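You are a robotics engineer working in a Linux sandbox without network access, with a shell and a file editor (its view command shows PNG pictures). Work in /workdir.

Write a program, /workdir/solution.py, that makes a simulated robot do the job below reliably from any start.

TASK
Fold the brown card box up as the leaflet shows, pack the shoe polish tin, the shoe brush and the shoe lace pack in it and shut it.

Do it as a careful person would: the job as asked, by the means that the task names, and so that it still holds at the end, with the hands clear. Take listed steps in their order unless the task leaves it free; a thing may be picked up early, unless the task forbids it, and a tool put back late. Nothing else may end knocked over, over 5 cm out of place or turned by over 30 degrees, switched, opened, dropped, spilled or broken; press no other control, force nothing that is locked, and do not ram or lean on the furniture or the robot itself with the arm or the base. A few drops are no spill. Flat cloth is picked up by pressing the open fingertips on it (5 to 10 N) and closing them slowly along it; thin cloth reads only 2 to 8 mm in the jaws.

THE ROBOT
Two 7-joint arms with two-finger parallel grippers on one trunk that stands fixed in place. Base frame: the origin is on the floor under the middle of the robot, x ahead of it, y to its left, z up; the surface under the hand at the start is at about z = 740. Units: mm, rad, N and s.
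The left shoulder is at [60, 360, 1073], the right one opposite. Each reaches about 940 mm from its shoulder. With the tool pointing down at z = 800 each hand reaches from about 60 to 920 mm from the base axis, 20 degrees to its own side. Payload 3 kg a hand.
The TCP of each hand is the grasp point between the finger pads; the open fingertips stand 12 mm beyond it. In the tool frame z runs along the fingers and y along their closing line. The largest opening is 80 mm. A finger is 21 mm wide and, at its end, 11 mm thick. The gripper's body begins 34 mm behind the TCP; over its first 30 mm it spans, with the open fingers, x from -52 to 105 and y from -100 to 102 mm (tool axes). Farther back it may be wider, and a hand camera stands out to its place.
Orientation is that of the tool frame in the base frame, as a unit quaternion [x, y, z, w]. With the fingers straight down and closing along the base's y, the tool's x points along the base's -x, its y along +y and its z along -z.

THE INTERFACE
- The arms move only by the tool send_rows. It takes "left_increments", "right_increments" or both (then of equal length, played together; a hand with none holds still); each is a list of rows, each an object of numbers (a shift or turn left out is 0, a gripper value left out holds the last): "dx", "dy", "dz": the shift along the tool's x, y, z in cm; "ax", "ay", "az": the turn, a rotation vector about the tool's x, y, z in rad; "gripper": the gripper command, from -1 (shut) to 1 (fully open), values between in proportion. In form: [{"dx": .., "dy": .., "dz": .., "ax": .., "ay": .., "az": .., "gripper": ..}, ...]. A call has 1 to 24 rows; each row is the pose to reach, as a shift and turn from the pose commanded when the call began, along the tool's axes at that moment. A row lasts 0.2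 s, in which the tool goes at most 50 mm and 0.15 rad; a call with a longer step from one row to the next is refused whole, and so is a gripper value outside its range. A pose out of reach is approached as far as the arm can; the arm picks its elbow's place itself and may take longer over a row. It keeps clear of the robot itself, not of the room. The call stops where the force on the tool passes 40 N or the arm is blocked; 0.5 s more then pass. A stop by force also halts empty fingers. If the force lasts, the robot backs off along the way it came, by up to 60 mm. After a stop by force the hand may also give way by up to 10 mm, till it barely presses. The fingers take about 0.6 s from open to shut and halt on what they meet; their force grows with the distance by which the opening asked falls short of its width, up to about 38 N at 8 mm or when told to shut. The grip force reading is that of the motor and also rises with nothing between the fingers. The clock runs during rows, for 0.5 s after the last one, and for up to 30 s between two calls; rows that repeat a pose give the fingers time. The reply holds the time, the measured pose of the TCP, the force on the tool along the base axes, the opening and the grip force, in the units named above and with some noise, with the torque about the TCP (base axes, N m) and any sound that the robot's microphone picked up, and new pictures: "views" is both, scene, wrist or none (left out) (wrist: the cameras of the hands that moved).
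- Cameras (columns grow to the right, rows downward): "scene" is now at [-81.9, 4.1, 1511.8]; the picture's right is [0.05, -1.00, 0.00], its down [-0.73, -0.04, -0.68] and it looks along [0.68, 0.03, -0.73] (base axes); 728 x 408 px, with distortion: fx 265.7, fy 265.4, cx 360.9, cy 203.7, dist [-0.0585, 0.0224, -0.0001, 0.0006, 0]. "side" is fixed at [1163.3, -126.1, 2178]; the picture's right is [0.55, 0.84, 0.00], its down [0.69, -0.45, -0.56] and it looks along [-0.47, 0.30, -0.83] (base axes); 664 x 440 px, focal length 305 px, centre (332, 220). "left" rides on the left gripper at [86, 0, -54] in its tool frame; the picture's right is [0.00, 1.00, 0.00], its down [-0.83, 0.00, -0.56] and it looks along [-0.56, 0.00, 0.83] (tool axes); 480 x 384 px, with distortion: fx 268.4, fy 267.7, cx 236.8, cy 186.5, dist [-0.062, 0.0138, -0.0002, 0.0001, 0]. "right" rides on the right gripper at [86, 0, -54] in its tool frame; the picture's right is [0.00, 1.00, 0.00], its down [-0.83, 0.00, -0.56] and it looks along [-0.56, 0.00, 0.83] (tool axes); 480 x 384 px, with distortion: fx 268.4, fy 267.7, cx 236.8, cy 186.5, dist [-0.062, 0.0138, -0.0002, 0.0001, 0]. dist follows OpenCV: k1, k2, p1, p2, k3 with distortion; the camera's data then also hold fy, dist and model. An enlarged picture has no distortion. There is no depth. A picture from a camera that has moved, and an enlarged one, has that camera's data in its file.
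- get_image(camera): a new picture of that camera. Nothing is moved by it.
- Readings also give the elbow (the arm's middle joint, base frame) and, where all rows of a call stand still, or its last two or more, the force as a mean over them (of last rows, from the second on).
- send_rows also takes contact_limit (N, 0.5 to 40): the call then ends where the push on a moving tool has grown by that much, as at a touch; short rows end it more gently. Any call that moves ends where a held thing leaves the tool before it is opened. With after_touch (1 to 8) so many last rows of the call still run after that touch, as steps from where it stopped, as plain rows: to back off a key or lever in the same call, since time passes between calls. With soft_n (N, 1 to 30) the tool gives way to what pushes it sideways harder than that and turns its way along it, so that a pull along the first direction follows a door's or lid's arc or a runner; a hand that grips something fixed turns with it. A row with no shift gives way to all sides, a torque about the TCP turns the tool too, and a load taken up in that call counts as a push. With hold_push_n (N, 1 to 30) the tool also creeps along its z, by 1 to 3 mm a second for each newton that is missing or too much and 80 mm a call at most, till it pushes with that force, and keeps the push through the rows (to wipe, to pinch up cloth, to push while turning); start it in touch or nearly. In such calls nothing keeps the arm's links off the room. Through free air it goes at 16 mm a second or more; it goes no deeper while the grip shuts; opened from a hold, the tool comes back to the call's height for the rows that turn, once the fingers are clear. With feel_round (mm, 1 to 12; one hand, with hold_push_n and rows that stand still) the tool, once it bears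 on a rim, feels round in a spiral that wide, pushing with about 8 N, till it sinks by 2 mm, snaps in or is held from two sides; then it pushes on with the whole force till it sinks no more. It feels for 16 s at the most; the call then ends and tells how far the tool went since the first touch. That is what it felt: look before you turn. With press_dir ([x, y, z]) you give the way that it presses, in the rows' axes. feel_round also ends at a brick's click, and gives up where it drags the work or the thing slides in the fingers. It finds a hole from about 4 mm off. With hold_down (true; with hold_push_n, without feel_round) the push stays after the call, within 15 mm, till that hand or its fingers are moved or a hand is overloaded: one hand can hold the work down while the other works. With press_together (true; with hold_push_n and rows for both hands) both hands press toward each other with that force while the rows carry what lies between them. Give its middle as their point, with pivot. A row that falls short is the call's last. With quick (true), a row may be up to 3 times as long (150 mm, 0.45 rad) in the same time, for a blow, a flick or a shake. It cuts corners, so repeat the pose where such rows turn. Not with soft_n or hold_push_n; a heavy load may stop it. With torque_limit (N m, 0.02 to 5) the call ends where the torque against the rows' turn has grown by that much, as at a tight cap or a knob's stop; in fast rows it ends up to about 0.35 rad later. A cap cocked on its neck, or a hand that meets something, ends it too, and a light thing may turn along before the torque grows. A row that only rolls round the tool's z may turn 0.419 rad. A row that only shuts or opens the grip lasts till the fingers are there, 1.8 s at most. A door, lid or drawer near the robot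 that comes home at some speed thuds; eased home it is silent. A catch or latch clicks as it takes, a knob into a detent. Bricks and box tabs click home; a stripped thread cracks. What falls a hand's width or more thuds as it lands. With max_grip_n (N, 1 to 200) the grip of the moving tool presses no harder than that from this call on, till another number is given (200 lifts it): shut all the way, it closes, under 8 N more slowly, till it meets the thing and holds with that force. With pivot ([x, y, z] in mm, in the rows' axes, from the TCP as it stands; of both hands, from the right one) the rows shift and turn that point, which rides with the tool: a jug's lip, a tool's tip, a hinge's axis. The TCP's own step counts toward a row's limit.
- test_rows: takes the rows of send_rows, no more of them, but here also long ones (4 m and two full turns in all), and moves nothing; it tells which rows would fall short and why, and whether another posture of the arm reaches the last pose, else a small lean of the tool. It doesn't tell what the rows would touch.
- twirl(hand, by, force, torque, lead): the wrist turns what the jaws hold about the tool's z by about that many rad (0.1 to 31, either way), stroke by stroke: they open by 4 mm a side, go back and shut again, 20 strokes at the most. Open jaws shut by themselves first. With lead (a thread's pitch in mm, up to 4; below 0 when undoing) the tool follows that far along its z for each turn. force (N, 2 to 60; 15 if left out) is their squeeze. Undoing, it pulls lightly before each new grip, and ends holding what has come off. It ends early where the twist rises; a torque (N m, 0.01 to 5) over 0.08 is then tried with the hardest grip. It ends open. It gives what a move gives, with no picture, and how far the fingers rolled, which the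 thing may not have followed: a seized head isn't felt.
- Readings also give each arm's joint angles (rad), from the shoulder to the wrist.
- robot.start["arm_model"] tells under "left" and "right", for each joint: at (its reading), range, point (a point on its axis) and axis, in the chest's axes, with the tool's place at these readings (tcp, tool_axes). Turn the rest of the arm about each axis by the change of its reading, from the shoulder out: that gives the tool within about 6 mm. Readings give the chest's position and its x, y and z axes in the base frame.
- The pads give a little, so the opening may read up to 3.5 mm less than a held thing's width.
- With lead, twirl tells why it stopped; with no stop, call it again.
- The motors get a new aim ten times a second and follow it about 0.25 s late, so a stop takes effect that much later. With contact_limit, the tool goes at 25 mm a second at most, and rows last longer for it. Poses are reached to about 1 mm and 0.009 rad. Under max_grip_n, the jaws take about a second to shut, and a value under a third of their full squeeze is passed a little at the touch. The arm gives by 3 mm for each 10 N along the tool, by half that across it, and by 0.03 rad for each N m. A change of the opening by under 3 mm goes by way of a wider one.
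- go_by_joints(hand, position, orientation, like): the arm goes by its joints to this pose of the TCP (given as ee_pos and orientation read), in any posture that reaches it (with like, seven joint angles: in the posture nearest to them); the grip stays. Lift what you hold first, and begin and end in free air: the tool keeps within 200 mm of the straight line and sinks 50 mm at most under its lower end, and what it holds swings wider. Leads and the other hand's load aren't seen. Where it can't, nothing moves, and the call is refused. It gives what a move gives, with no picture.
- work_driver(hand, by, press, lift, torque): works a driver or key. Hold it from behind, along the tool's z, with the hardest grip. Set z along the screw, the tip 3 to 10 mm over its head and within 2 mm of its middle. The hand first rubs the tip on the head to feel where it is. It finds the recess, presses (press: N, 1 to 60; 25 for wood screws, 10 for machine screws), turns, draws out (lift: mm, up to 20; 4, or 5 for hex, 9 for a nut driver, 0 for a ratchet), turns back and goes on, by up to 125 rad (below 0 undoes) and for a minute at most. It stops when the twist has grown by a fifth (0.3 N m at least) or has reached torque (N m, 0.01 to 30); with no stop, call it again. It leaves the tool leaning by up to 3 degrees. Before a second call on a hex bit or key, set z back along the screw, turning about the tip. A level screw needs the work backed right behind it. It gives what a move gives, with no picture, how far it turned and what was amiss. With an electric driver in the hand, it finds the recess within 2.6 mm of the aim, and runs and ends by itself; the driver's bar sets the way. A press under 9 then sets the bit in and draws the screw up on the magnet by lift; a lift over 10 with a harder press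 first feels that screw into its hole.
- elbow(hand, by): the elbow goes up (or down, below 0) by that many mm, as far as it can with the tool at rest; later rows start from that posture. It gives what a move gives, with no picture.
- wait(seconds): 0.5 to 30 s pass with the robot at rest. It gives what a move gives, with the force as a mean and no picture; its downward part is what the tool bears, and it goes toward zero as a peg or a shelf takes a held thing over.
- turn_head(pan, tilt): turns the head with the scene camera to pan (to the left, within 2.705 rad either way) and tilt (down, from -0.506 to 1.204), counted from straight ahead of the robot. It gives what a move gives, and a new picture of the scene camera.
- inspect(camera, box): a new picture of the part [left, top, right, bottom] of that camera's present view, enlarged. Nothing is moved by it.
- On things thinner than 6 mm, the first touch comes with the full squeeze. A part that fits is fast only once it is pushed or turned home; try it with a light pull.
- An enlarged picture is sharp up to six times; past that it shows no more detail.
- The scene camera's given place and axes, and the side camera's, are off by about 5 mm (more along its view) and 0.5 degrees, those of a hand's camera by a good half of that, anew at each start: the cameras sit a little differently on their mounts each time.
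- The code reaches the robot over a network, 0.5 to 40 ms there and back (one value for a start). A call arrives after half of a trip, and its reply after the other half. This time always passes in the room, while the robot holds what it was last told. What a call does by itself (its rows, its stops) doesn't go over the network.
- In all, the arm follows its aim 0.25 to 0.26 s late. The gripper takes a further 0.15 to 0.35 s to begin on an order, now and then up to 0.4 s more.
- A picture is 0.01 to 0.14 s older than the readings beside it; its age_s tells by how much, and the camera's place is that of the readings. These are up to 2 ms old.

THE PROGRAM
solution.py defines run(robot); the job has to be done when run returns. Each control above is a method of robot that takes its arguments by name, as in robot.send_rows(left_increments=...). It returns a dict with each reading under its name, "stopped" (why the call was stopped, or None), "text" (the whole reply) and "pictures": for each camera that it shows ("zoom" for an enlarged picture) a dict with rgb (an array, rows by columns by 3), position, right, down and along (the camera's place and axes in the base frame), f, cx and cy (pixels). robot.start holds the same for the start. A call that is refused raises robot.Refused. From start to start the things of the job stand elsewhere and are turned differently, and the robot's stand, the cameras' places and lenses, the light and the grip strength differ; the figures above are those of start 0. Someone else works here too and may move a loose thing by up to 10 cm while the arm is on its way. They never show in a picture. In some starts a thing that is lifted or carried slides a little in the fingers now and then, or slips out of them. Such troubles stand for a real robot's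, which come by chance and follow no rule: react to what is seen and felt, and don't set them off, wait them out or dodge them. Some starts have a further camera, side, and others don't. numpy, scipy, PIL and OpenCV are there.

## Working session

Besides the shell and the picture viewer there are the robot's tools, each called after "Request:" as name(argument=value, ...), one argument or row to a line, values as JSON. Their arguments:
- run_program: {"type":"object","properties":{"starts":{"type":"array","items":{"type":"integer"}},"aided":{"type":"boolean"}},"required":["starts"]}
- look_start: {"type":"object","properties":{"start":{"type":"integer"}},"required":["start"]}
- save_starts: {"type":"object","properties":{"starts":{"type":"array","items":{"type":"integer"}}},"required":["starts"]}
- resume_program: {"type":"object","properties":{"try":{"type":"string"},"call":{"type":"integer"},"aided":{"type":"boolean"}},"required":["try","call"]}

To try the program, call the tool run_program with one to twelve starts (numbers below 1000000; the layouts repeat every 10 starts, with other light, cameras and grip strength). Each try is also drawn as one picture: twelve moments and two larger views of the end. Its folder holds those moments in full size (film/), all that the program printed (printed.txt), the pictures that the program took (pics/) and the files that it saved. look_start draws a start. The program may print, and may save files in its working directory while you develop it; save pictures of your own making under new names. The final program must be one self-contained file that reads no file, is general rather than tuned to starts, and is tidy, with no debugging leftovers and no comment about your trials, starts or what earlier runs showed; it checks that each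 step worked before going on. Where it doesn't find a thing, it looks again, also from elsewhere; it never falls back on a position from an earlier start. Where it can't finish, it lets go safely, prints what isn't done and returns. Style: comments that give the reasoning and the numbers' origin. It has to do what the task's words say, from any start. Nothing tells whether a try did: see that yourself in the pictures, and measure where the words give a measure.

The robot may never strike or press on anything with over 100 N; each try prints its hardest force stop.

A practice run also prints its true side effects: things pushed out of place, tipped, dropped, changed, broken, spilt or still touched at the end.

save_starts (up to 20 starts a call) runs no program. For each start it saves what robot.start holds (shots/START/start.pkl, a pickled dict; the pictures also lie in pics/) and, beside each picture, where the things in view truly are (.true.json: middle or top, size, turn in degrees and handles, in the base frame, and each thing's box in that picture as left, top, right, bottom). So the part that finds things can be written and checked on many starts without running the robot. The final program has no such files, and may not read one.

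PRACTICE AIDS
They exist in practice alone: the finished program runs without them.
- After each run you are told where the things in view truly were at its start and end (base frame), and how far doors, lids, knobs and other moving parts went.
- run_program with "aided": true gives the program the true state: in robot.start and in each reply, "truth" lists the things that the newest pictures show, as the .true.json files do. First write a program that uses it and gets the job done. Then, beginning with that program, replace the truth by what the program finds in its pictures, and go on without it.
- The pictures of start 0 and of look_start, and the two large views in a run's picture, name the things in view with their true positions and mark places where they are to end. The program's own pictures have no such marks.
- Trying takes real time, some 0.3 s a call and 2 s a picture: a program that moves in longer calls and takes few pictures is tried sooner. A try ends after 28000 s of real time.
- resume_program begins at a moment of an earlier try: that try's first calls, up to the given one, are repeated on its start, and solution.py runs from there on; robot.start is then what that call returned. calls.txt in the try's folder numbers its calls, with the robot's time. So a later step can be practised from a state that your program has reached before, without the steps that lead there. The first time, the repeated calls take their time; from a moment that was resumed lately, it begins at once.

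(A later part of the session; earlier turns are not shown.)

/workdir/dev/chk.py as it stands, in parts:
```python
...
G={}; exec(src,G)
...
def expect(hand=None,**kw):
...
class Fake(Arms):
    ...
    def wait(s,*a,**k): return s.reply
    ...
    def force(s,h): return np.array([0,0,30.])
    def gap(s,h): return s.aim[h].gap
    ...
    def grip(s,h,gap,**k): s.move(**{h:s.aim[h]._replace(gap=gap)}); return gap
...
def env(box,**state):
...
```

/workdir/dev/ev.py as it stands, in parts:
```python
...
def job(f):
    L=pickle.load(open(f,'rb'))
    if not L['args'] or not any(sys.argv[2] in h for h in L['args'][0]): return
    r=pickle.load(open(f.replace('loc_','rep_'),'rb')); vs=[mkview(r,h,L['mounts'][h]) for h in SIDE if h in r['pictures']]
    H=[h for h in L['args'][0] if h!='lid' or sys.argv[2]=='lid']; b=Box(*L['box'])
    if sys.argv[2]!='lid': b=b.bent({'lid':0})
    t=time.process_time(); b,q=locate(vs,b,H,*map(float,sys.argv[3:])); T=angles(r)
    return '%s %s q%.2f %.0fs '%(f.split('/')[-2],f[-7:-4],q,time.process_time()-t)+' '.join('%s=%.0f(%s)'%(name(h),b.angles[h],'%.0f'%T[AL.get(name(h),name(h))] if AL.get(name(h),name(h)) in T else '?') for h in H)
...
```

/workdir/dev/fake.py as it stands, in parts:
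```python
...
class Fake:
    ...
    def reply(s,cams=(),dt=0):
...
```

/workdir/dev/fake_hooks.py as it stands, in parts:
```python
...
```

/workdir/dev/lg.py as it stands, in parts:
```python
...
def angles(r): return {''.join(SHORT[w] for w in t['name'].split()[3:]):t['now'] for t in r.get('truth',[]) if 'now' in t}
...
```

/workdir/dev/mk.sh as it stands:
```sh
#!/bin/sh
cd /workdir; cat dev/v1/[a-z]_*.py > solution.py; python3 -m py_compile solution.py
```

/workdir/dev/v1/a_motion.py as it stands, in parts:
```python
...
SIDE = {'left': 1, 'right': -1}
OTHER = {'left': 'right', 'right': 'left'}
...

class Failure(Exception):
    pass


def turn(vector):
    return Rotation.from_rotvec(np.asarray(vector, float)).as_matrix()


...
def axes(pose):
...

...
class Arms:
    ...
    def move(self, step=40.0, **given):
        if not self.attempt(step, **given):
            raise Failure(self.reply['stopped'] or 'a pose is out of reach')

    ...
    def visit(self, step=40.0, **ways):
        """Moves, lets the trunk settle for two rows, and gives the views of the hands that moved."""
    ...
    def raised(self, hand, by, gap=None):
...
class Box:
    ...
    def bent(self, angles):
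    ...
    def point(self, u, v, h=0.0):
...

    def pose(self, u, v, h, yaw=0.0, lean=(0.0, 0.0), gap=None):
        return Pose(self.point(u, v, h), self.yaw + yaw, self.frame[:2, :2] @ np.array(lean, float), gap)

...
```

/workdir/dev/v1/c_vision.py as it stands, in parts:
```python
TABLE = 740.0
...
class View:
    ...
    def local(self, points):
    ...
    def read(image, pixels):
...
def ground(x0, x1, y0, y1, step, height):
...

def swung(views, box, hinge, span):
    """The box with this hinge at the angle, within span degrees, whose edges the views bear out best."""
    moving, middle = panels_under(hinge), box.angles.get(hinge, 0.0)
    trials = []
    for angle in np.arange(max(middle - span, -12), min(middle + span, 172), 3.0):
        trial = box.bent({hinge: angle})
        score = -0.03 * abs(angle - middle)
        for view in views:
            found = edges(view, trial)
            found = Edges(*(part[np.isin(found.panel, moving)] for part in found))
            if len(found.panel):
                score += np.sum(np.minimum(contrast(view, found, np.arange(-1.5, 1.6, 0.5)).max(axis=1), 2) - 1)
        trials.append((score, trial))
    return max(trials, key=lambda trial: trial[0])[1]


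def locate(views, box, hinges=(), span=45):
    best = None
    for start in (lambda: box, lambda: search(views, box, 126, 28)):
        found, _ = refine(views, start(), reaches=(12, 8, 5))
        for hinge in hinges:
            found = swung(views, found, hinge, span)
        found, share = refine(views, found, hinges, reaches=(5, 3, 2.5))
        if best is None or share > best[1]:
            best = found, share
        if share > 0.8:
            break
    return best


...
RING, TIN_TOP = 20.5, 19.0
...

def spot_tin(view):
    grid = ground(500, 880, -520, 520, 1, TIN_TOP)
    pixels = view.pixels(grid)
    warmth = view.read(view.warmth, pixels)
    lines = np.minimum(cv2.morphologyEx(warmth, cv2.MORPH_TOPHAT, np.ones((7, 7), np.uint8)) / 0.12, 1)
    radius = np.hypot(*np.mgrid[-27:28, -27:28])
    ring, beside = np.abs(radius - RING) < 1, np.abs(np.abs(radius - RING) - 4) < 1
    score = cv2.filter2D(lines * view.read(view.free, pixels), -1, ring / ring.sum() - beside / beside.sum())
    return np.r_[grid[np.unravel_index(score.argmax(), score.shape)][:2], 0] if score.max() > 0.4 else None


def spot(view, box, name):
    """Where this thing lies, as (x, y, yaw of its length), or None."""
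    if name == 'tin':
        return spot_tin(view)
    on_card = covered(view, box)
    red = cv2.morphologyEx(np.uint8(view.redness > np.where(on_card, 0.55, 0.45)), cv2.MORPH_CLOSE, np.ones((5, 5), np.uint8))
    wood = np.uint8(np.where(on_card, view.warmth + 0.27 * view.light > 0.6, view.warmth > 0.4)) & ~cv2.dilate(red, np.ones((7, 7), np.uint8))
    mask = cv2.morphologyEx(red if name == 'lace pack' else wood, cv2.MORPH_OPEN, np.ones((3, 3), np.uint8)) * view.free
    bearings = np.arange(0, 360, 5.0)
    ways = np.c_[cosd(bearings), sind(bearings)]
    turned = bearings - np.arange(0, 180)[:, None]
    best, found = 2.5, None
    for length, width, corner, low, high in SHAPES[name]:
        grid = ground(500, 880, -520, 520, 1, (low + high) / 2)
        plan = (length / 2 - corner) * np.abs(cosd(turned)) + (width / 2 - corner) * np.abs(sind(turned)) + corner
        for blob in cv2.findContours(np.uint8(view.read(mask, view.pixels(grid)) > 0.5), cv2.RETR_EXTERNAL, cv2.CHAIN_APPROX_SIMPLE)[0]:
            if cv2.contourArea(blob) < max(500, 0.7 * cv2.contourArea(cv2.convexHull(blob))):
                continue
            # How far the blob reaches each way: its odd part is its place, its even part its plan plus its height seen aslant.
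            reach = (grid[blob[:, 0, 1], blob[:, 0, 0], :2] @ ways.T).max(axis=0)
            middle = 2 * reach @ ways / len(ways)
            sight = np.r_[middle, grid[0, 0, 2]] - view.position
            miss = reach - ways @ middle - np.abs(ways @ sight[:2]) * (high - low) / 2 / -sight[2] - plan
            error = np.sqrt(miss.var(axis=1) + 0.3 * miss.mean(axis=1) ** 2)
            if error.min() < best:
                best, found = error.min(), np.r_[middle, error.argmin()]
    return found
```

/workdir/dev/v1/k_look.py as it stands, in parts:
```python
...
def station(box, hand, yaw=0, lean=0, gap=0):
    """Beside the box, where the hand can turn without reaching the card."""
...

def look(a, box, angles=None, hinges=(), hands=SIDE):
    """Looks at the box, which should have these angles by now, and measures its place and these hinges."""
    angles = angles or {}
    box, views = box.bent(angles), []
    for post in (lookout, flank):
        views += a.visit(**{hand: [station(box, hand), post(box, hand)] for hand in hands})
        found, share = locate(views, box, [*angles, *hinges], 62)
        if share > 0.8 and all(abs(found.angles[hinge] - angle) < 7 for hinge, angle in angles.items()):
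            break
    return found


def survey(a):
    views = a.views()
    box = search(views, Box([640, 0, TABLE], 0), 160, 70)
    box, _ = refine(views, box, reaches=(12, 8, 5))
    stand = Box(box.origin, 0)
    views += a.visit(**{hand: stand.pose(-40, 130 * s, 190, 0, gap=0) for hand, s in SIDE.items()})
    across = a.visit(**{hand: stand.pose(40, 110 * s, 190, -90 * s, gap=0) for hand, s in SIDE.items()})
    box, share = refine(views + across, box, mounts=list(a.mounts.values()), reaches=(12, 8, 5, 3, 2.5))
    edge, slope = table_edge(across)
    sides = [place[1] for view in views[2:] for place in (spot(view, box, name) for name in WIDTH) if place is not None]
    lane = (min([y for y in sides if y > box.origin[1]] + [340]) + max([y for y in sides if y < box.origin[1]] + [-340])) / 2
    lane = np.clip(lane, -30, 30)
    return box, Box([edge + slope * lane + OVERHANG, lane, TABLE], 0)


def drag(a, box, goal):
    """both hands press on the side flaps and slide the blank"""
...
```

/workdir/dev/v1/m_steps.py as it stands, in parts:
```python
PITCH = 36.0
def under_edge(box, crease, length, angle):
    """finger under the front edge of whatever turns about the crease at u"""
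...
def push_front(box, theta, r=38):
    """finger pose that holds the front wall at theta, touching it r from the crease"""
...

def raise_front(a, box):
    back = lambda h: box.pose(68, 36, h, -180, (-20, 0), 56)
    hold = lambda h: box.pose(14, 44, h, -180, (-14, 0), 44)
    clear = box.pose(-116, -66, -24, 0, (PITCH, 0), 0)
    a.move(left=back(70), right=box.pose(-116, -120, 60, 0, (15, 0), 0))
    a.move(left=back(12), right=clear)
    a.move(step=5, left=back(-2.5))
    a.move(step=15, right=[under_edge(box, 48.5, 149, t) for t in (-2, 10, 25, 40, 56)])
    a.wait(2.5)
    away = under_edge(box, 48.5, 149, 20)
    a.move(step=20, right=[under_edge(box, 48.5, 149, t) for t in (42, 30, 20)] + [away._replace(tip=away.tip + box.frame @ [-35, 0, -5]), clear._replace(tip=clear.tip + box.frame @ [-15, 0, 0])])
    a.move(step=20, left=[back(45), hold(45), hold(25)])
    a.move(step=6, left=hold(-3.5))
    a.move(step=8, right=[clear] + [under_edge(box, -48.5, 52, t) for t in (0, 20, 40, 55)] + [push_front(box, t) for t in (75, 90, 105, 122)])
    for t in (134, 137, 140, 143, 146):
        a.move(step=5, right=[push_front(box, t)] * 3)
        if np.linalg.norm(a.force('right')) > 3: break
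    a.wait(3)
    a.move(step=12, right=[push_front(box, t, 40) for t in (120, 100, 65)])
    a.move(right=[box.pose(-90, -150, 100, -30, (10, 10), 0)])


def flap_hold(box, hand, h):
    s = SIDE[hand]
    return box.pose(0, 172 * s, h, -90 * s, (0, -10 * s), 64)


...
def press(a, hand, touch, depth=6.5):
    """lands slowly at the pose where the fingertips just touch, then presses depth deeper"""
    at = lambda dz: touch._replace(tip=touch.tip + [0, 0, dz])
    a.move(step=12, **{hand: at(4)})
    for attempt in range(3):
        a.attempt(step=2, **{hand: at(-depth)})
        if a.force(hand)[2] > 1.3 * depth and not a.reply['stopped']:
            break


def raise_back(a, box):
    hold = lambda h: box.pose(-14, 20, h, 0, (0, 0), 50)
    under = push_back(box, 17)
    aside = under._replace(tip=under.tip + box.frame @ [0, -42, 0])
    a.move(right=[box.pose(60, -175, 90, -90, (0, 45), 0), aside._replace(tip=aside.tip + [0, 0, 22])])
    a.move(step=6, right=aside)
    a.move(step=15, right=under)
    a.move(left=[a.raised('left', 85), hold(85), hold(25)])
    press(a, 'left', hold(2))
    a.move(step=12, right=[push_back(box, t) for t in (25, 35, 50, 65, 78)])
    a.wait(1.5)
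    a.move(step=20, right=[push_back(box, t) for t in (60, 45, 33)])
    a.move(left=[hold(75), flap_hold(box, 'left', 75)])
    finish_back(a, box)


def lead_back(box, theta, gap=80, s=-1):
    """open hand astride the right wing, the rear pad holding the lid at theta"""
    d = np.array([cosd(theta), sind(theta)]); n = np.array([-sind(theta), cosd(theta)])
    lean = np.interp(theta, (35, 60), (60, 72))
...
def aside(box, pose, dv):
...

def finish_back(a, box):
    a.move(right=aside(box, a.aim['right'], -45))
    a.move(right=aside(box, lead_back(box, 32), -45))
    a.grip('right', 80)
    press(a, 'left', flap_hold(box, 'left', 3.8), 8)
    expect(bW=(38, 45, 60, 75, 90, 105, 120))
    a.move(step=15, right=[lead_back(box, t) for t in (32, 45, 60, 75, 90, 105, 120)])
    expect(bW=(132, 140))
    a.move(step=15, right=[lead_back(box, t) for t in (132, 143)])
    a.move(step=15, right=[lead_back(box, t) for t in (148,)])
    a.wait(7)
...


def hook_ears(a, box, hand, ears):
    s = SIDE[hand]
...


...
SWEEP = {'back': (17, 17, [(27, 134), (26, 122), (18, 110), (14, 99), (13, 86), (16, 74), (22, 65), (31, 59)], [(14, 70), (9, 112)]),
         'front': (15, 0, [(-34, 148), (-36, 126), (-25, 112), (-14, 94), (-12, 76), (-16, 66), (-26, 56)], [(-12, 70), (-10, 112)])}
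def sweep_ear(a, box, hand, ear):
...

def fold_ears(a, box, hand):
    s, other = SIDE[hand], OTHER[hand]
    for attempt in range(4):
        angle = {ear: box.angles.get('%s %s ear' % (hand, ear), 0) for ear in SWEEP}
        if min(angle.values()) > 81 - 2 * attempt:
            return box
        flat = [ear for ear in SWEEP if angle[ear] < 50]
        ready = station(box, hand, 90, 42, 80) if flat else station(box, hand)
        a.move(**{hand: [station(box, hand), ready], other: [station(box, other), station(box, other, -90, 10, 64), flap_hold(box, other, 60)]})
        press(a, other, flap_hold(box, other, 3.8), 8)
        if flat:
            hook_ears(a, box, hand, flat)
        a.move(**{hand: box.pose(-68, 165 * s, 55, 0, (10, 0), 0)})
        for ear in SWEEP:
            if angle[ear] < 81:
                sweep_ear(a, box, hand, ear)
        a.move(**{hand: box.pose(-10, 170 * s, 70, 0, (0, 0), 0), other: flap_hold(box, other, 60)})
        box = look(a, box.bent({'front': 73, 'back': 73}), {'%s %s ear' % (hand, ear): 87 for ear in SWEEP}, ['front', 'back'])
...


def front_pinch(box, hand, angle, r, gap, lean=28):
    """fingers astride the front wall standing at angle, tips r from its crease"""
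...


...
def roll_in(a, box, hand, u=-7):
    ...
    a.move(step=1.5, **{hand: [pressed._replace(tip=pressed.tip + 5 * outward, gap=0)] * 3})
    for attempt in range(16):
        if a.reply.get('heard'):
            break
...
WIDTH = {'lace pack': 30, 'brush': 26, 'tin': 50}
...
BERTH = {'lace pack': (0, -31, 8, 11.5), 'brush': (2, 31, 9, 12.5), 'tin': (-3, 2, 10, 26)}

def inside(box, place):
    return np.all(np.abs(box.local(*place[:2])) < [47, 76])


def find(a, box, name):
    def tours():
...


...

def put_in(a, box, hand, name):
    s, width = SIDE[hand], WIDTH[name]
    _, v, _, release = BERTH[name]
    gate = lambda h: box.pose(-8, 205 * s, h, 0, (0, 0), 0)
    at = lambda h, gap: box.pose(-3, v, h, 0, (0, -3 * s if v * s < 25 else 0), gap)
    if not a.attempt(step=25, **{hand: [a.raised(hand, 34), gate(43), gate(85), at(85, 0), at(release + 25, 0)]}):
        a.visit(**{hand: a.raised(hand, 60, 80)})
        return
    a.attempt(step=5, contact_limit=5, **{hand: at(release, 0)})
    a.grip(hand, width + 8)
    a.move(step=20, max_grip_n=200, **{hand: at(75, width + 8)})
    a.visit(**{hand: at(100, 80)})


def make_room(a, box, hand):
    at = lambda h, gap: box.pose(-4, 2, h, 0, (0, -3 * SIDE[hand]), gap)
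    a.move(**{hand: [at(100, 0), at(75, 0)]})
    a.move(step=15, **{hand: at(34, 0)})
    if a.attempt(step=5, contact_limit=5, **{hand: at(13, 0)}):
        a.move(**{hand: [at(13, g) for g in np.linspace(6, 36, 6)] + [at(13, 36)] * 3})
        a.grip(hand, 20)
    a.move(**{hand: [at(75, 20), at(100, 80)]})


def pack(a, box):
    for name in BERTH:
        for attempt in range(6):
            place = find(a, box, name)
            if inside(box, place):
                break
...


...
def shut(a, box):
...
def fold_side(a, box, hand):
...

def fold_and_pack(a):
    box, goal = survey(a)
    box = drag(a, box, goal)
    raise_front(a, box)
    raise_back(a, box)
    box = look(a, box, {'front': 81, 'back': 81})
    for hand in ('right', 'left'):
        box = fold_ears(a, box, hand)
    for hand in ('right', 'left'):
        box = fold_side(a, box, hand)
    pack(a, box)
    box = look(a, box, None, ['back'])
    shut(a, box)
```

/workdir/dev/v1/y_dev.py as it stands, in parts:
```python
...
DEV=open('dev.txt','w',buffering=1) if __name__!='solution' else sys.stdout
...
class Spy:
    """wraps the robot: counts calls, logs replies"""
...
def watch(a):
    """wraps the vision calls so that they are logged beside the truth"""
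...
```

```bash
cd /workdir; python3 - <<'E'
p='dev/v1/a_motion.py'; s=open(p).read()
s=s.replace('''class Failure(Exception):
    pass
''','''class Failure(Exception):
    """The job cannot go on."""


class Stopped(Failure):
    """A move ended early."""
''').replace("raise Failure(self.reply['stopped'] or","raise Stopped(self.reply['stopped'] or")
open(p,'w').write(s)

p='dev/v1/c_vision.py'; s=open(p).read()
i=s.index("def spot_tin"); j=s.index("def spot(")
s=s[:i]+'''def spot_tin(view, box):
    radius = np.hypot(*np.mgrid[-27:28, -27:28])
    ring, beside = np.abs(radius - RING) < 1, np.abs(np.abs(radius - RING) - 4) < 1
    best, found = 0.4, None
    for height in (TIN_TOP, TIN_TOP + 12, TIN_TOP + 24):
        grid = ground(500, 880, -520, 520, 1, height)
        pixels = view.pixels(grid)
        lines = np.minimum(cv2.morphologyEx(view.read(view.warmth, pixels), cv2.MORPH_TOPHAT, np.ones((7, 7), np.uint8)) / 0.12, 1)
        score = cv2.filter2D(lines * view.read(view.free, pixels), -1, ring / ring.sum() - beside / beside.sum())
        place = np.r_[grid[np.unravel_index(score.argmax(), score.shape)][:2], 0]
        if score.max() > best and (height == TIN_TOP or box.holds(place)):
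            best, found = score.max(), place
    return found


'''+s[j:]
s=s.replace("return spot_tin(view)","return spot_tin(view, box)")
open(p,'w').write(s)
p='dev/v1/a_motion.py'; s=open(p).read()
s=s.replace('''    def pose(self, u, v, h''','''    def holds(self, place):
        return bool(np.all(np.abs(self.local(*place[:2])) < [47, 76]))

    def pose(self, u, v, h''')
open(p,'w').write(s)

p='dev/v1/k_look.py'; s=open(p).read()
s=s.replace("def look(a, box, angles=None, hinges=(), hands=SIDE):","def look(a, box, angles=None, hinges=(), hands=SIDE):")
s=s.replace("found, share = locate(views, box, [*angles, *hinges], 62)","found, share = locate(views, box, [*angles, *hinges])")
s=s.replace('''def survey(a):''','''def withdraw(a, box, hands=SIDE):
    """Lets go, draws the hands back along their fingers, and takes them up and round to their stations."""
    ways = {}
    for hand in hands:
        loose = a.aim[hand]._replace(gap=min(a.gap(hand) + 16, 80))
        back = loose._replace(tip=loose.tip - 70 * axes(loose)[:, 2])
        rest = station(box, hand)
        up = back._replace(tip=np.r_[back.tip[:2], max(back.tip[2], rest.tip[2])])
        ways[hand] = [loose] * 4 + [back, up, rest._replace(tip=np.r_[rest.tip[:2], up.tip[2]]), rest]
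    a.move(step=20, max_grip_n=200, **ways)


def achieve(a, box, act, angles, least, hinges=(), hands=SIDE):
    """Acts and looks till the hinges in angles stand at least at this angle, three times at the most."""
    for attempt in range(3):
        try:
            act(a, box)
        except Stopped:
            withdraw(a, box, hands)
        box = look(a, box, angles, hinges, hands)
        if all(box.angles[hinge] > least for hinge in angles):
            return box
    raise Failure('the %s would not stay folded' % ' and the '.join(angles))


def survey(a):''')
i=s.index("    for attempt in range(6):\n        views = a.visit(**{hand: at(box")
s=s[:i]+'''    for attempt in range(10):
        views = a.visit(**{hand: at(box, hand, 150) for hand in SIDE})
        box, share = locate(views, box)
        if np.all(np.abs(goal.origin - box.origin) < [5, 10, 1]) and abs(goal.yaw - box.yaw) < 2.5:
            return box
        part = min(1, 80 / max(np.linalg.norm(goal.point(0, 150 * s) - box.point(0, 150 * s)) for s in SIDE.values()))
        shift, swing = part * (goal.origin - box.origin), part * (goal.yaw - box.yaw)
        way = [Box(box.origin + shift * [1.25 * t, 1.1 * min(1, 2 * t), 0], box.yaw + 1.25 * swing * t) for t in np.arange(1, 9) / 8]
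        a.move(**{hand: at(box, hand, 25) for hand in SIDE})
        if a.attempt(step=8, **{hand: at(box, hand, 6) for hand in SIDE}) and a.attempt(step=3, **{hand: at(box, hand, -1.5) for hand in SIDE}):
            a.attempt(step=5, **{hand: [at(b, hand, -1.5) for b in way] for hand in SIDE})
        a.move(step=15, **{hand: a.raised(hand, 30) for hand in SIDE})
        box = Box(box.origin + shift, box.yaw + swing)
    raise Failure('the blank would not slide to the table edge')
'''
open(p,'w').write(s)
p='dev/v1/c_vision.py'; s=open(p).read()
s=s.replace('''def swung(views, box, hinge, span):
    """The box with this hinge at the angle, within span degrees, whose edges the views bear out best."""''','''def swung(views, box, hinge):
    """The box with this hinge at the angle whose edges the views bear out best."""''')
s=s.replace("np.arange(max(middle - span, -12), min(middle + span, 172), 3.0)","np.arange(24 if 'ear' in hinge else 0, middle + 31, 3.0)")
s=s.replace("def locate(views, box, hinges=(), span=45):","def locate(views, box, hinges=()):").replace("swung(views, found, hinge, span)","swung(views, found, hinge)")
open(p,'w').write(s)

p='dev/v1/m_steps.py'; s=open(p).read()
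i=s.index("def raise_front"); j=s.index("def flap_hold")
s=s[:i]+'''def below_edge(box, back=0):
    return box.pose(-116 - back, -66, -24, 0, (PITCH, 0), 0)


def before_edge(box):
    return box.pose(-116, -120, 60, 0, (15, 0), 0)


def base_hold(box, h):
    return box.pose(14, 44, h, -180, (-14, 0), 44)


def crease_back(a, box):
    hold = lambda h: box.pose(68, 36, h, -180, (-20, 0), 56)
    lift = lambda angle: under_edge(box, 48.5, 149, angle)
    a.move(left=hold(70), right=before_edge(box))
    a.move(left=hold(20), right=below_edge(box))
    press(a, 'left', hold(4.5), 7)
    a.move(step=15, right=[lift(t) for t in (-2, 10, 25, 40, 56)])
    a.wait(2.5)
    a.move(step=20, right=[lift(t) for t in (42, 30, 20)] + [lift(20)._replace(tip=lift(20).tip + box.frame @ [-35, 0, -5])])
    a.move(step=20, left=[hold(45), base_hold(box, 45)])


def raise_front(a, box):
    a.move(right=[before_edge(box), below_edge(box)])
    press(a, 'left', base_hold(box, 4), 7.5)
    a.move(step=8, right=[under_edge(box, -48.5, 52, t) for t in (0, 20, 40, 55)] + [push_front(box, t) for t in (75, 90, 105, 122)])
    for t in (134, 137, 140, 143, 146):
        a.move(step=5, right=[push_front(box, t)] * 3)
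        if np.linalg.norm(a.force('right')) > 3:
            break
    a.wait(3)
    a.move(step=12, right=[push_front(box, t, 40) for t in (120, 100, 65)])
    a.move(right=box.pose(-90, -150, 100, -30, (10, 10), 0))


'''+s[j:]
s=s.replace('''        if a.force(hand)[2] > 1.3 * depth and not a.reply['stopped']:
            break
''','''        if a.force(hand)[2] > depth and not a.reply['stopped']:
            return
    raise Stopped('the %s hand gets no hold on the card' % hand)
''')
s=s.replace('''def raise_back(a, box):
    hold =''','''def lift_back(a, box):
    hold =''')
s=s.replace('''    a.move(left=[hold(75), flap_hold(box, 'left', 75)])
    finish_back(a, box)
''','''    a.move(left=[hold(75), flap_hold(box, 'left', 75)])
    a.move(right=aside(box, a.aim['right'], -45))
''')
i=s.index("def finish_back"); j=s.index("def hook_ears")
s=s[:i]+'''def raise_back(a, box):
    if box.angles['back'] < 32:
        lift_back(a, box)
    else:
        a.move(left=[station(box, 'left', -90, 10, 64), flap_hold(box, 'left', 60)], right=station(box, 'right', 90, 60, 80))
    first = max(32, box.angles['back'] - 8)
    a.move(right=aside(box, lead_back(box, first), -45))
    a.grip('right', 80)
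    press(a, 'left', flap_hold(box, 'left', 3.8), 8)
    expect(bW=(38, 45, 60, 75, 90, 105, 120, 132, 140, 140))
    a.move(step=15, right=[lead_back(box, t) for t in (first, 45, 60, 75, 90, 105, 120, 132, 143, 148) if t >= first])
    a.wait(7)
    expect(bW=(130, 115, 100, 90, 81))
    a.move(step=20, right=[lead_back(box, t) for t in (130, 115, 100, 90, 75)])
    a.move(right=aside(box, a.aim['right'], -70))
    a.move(step=15, left=a.raised('left', 50))


'''+s[j:]
i=s.index("def fold_ears"); j=s.index("def front_pinch")
s=s[:i]+'''def fold_ears(a, box, hand):
    s, other = SIDE[hand], OTHER[hand]
    angle = {ear: box.angles.get('%s %s ear' % (hand, ear), 0) for ear in SWEEP}
    flat = [ear for ear in SWEEP if angle[ear] < 50]
    ready = station(box, hand, 90, 42, 80) if flat else station(box, hand)
    a.move(**{hand: [station(box, hand), ready], other: [station(box, other), station(box, other, -90, 10, 64), flap_hold(box, other, 60)]})
    press(a, other, flap_hold(box, other, 3.8), 8)
    if flat:
        hook_ears(a, box, hand, flat)
    a.move(**{hand: box.pose(-68, 165 * s, 55, 0, (10, 0), 0)})
    for ear in SWEEP:
        if angle[ear] < 82:
            sweep_ear(a, box, hand, ear)
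    a.move(**{hand: box.pose(-10, 170 * s, 70, 0, (0, 0), 0), other: flap_hold(box, other, 60)})


'''+s[j:]
s=s.replace("for attempt in range(16):\n        if a.reply.get('heard')","for attempt in range(30):\n        if a.reply.get('heard')")
i=s.index("def inside"); j=s.index("def find")
s=s[:i]+s[j:]
s=s.replace("if inside(box, place):","if box.holds(place):")
i=s.index("def put_in"); j=s.index("def make_room")
s=s[:i]+'''def put_in(a, box, hand, name):
    s, width = SIDE[hand], WIDTH[name]
    _, v, _, release = BERTH[name]
    gate = lambda h: box.pose(-8, 205 * s, h, 0, (0, 0), 0)
    at = lambda h, u=-3: box.pose(u, v, h, 0, (0, -3 * s if v * s < 25 else 0), 0)
    holding = lambda: a.gap(hand) > width - 12
    way = [a.aim[hand], a.raised(hand, 34), gate(43), gate(85)]
    a.attempt(step=25, **{hand: way[1:] + [at(85)]})
    for u in (-3, 3, -9):
        if holding():
            a.attempt(step=12, **{hand: [at(75, u), at(70, u)]})
            a.attempt(step=5, contact_limit=5, **{hand: at(release, u)})
        if not holding() or a.aim[hand].tip[2] < TABLE + 45:
            break
    else:
        a.attempt(step=25, **{hand: [at(85)] + way[:0:-1]})
        a.attempt(step=5, contact_limit=5, **{hand: way[0]})
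    a.grip(hand, width + 8)
    a.move(step=20, max_grip_n=200, **{hand: a.raised(hand, TABLE + 100 - a.aim[hand].tip[2])})
    a.visit(**{hand: a.raised(hand, 0, 80)})


'''+s[j:]
i=s.index("def fold_and_pack")
s=s[:i]+'''def fold_and_pack(a):
    box, goal = survey(a)
    box = drag(a, box, goal)
    box = achieve(a, box, crease_back, {'back': 23}, 16, hands=['right'])
    box = achieve(a, box, raise_front, {'front': 81}, 72, hands=['right'])
    box = achieve(a, box, raise_back, {'back': 81}, 72, ['front'])
    for hand in ('right', 'left'):
        ears = {hand + ' front ear': 88, hand + ' back ear': 88}
        box = achieve(a, box, lambda a, box: fold_ears(a, box, hand), ears, 78, ['front', 'back'])
    for hand in ('right', 'left'):
        box = fold_side(a, box, hand)
    pack(a, box)
    box = look(a, box, None, ['back'])
    shut(a, box)
'''
s=s.replace('''    a.move(right=[box.pose(60, -175, 90, -90, (0, 45), 0), aside._replace(tip=aside.tip + [0, 0, 22])])
    a.move(step=6, right=aside)''','''    a.move(right=[station(box, 'right'), box.pose(60, -175, 90, -90, (0, 45), 0), beside._replace(tip=beside.tip + [0, 0, 22])])
    a.move(step=6, right=beside)''').replace("    aside = under._replace(tip=under.tip + box.frame @ [0, -42, 0])\n","    beside = aside(box, under, -42)\n")
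open(p,'w').write(s)
p='dev/ev.py'; s=open(p).read()
s=s.replace("locate(vs,b,H,*map(float,sys.argv[3:]))","locate(vs,b,H)").replace("Pool(4)","Pool(2)")
open(p,'w').write(s)
E
cat > /tmp/c.py <<'E'
import sys; sys.path.insert(0,'/workdir/dev')
from chk import *
box=Box([584,15,740],0)
FING[0]=-7
def T(t): print('==',t)
a=env(box)
a.aim={h:box.pose(0,150*s,150,gap=0) for h,s in SIDE.items()}
T('crease'); G['crease_back'](a,box); expect(bW=23)
lk=lambda:[a.move(right=[G['station'](box,'right'),p(box,'right')]) for p in (G['lookout'],G['flank'])]
T('look'); lk()
T('front'); G['raise_front'](a,box); expect(fW=81); T('look'); lk()
T('back'); G['raise_back'](a,box.bent({'back':23}))
T('look'); [a.move(**{h:[G['station'](box,h),p(box,h)] for h in SIDE}) for p in (G['lookout'],G['flank'])]
T('back2'); expect(bW=66); G['raise_back'](a,box.bent({'back':66}))
E
python3 /tmp/c.py
```

```text
== crease
crease_back:2 R.arm/table -29@1.0; R.body/table -7@1.0; R.cam/table -40@1.0; R.root/table -14@1.0; R.tip+/table -30@1.0; R.tip-/table -30@1.0
crease_back:5 R.arm/table -29@1.0; R.body/table -7@1.0; R.cam/table -41@1.0; R.root/table -14@1.0; R.tip+/table -30@1.0; R.tip-/table -30@1.0
== look
== front
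raise_front:10 R.arm/table -29@2.0; R.body/table -7@2.0; R.cam/table -40@2.0; R.root/table -14@2.0; R.tip+/table -30@2.0; R.tip-/table -30@2.0
raise_front:11 L.cam/Lid 0@1.0
raise_front:12 L.arm/Lid 1@1.0; L.cam/Lid -6@1.0
raise_front:13 R.arm/table -27@0.3; R.body/table -5@0.3; R.cam/table -39@0.3; R.root/table -12@0.3; R.tip+/table -29@0.3; R.tip-/table -29@0.3
raise_front:14 H.hand/hand-10 -0@1.0body/block
== look
== back
lift_back:22 L.cam/Lid -0@0.1
== look
== back2
```

```bash
cd /workdir; cat > dev/v1/z_run.py <<'E'

def run(robot):
    a=Arms(Spy(robot,0)); watch(a)
    try:
        fold_and_pack(a)
    except Failure as e:
        print('FAIL',a.robot.n,e)
        import traceback; traceback.print_exc(file=DEV)
E
sh dev/mk.sh; python3 dev/ev.py '046*' ear | cut -c1-100;  python3 dev/ev.py '046_start[12]' outer | cut -c1-100; cd /tmp/fk; python3 /workdir/dev/fake.py 0 2>&1 | tail -22 | cut -c1-150
```

```text
046_start0 077 q0.99 3s RfE=87(90) RbE=45(43) fW=71(?) bW=76(?)
046_start0 097 q0.98 3s LfE=88(87) LbE=84(82) fW=71(?) bW=72(?)
046_start1 070 q0.98 3s RfE=84(86) RbE=85(83) fW=71(?) bW=71(?)
046_start1 090 q0.97 3s LfE=87(86) LbE=84(83) fW=71(?) bW=70(?)
046_start2 071 q0.98 3s RfE=89(92) RbE=79(77) fW=71(?) bW=77(?)
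046_start2 091 q0.97 3s LfE=92(91) LbE=81(80) fW=71(?) bW=69(?)
046_start3 071 q0.98 3s RfE=91(92) RbE=79(77) fW=72(?) bW=77(?)
046_start3 091 q0.96 2s LfE=92(90) LbE=80(79) fW=71(?) bW=71(?)
046_start4 071 q0.98 3s RfE=84(87) RbE=85(83) fW=71(?) bW=71(?)
046_start4 091 q0.97 2s LfE=93(91) LbE=81(79) fW=71(?) bW=70(?)
046_start1 119 q0.90 1s RoW=90(?) RiW=96(?) bW=84(83)
046_start1 148 q0.89 3s LoW=89(89) LiW=95(88) bW=84(?)
046_start2 126 q0.91 1s RoW=90(?) RiW=96(?) bW=84(83)
046_start2 155 q0.89 2s LoW=89(89) LiW=95(88) bW=84(?)
[100] t225 ['look:6', 'achieve:7'] 3.0s box [583.2  19.9] y-0.0 q0.96 fW=81(?) bW=81(?) LfE=88(?) LbE=89(?) RfE=88(?) RbE=88(?)
[157] t346 ['look:6', 'fold_side:7'] 1.1s box [583.1  19.7] y0.1 q0.91 fW=86(?) bW=81(?) LfE=88(?) LbE=88(?) RfE=89(?) RbE=89(?) RoW=91(?) RWt=90(?) R
[216] t471 ['look:6', 'fold_side:7'] 2.4s box [583.  20.] y-0.1 q0.84 fW=86(?) bW=81(?) LfE=89(?) LbE=89(?) LoW=90(?) LWt=90(?) LiW=90(?) RfE=89(?) Rb
[216] spot lace pack l None None true []
[216] spot lace pack r [ 737.5 -251.    89. ] [ 154.8 -270.9] true []
[219] spot lace pack r [ 735.5 -247.4   88. ] [ 152.8 -267.3] true []
[226] spot lace pack r [585.7 -11.    0. ] [  2.8 -31. ] true []
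[226] spot brush r None None true []
[227] spot brush l None None true []
[227] spot brush r [ 642.1 -267.9  126. ] [  59.4 -287.9] true []
[230] spot brush r [ 639.5 -266.5  126. ] [  56.8 -286.5] true []
[238] spot brush r [587.   51.3   0. ] [ 4.  31.3] true []
[238] spot tin r None None true []
[239] spot tin l [605. 291.   0.] [ 21.7 271. ] true []
[248] spot tin l [605. 292.   0.] [ 21.7 272. ] true []
[255] spot tin l [581.  22.   0.] [-2.  2.] true []
[256] t538 ['look:6', 'fold_and_pack:12'] 0.8s box [583.   19.9] y0.0 q0.83 fW=86(?) bW=81(?) LfE=89(?) LbE=89(?) LoW=90(?) LWt=90(?) LiW=90(?) RfE=89
[268] t566 ['look:6', 'shut:7'] 1.8s box [583.   19.9] y0.0 q0.82 fW=86(?) bW=81(?) LfE=89(?) LbE=89(?) LoW=90(?) LWt=90(?) LiW=90(?) LLidw=75(?) RfE=
[269] t570 ['look:6', 'shut:7'] 6.9s box [583.   19.9] y-0.0 q0.79 fW=86(?) bW=81(?) LfE=89(?) LbE=89(?) LoW=90(?) LWt=90(?) LiW=90(?) LLidw=77(?) RfE
[296] t631 ['look:6', 'shut:14'] 0.9s box [583.   19.9] y-0.0 q0.87 fW=86(?) bW=90(?) Lid=43(?) tuck=88(?) LfE=89(?) LbE=89(?) LoW=90(?) LWt=90(?) LiW
[297] t635 ['look:6', 'shut:14'] 4.9s box [582.9  19.9] y-0.0 q0.65 fW=86(?) bW=90(?) Lid=43(?) tuck=88(?) LfE=89(?) LbE=89(?) LoW=90(?) LWt=90(?) LiW
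calls 297 pictures 42 time 634.6
```

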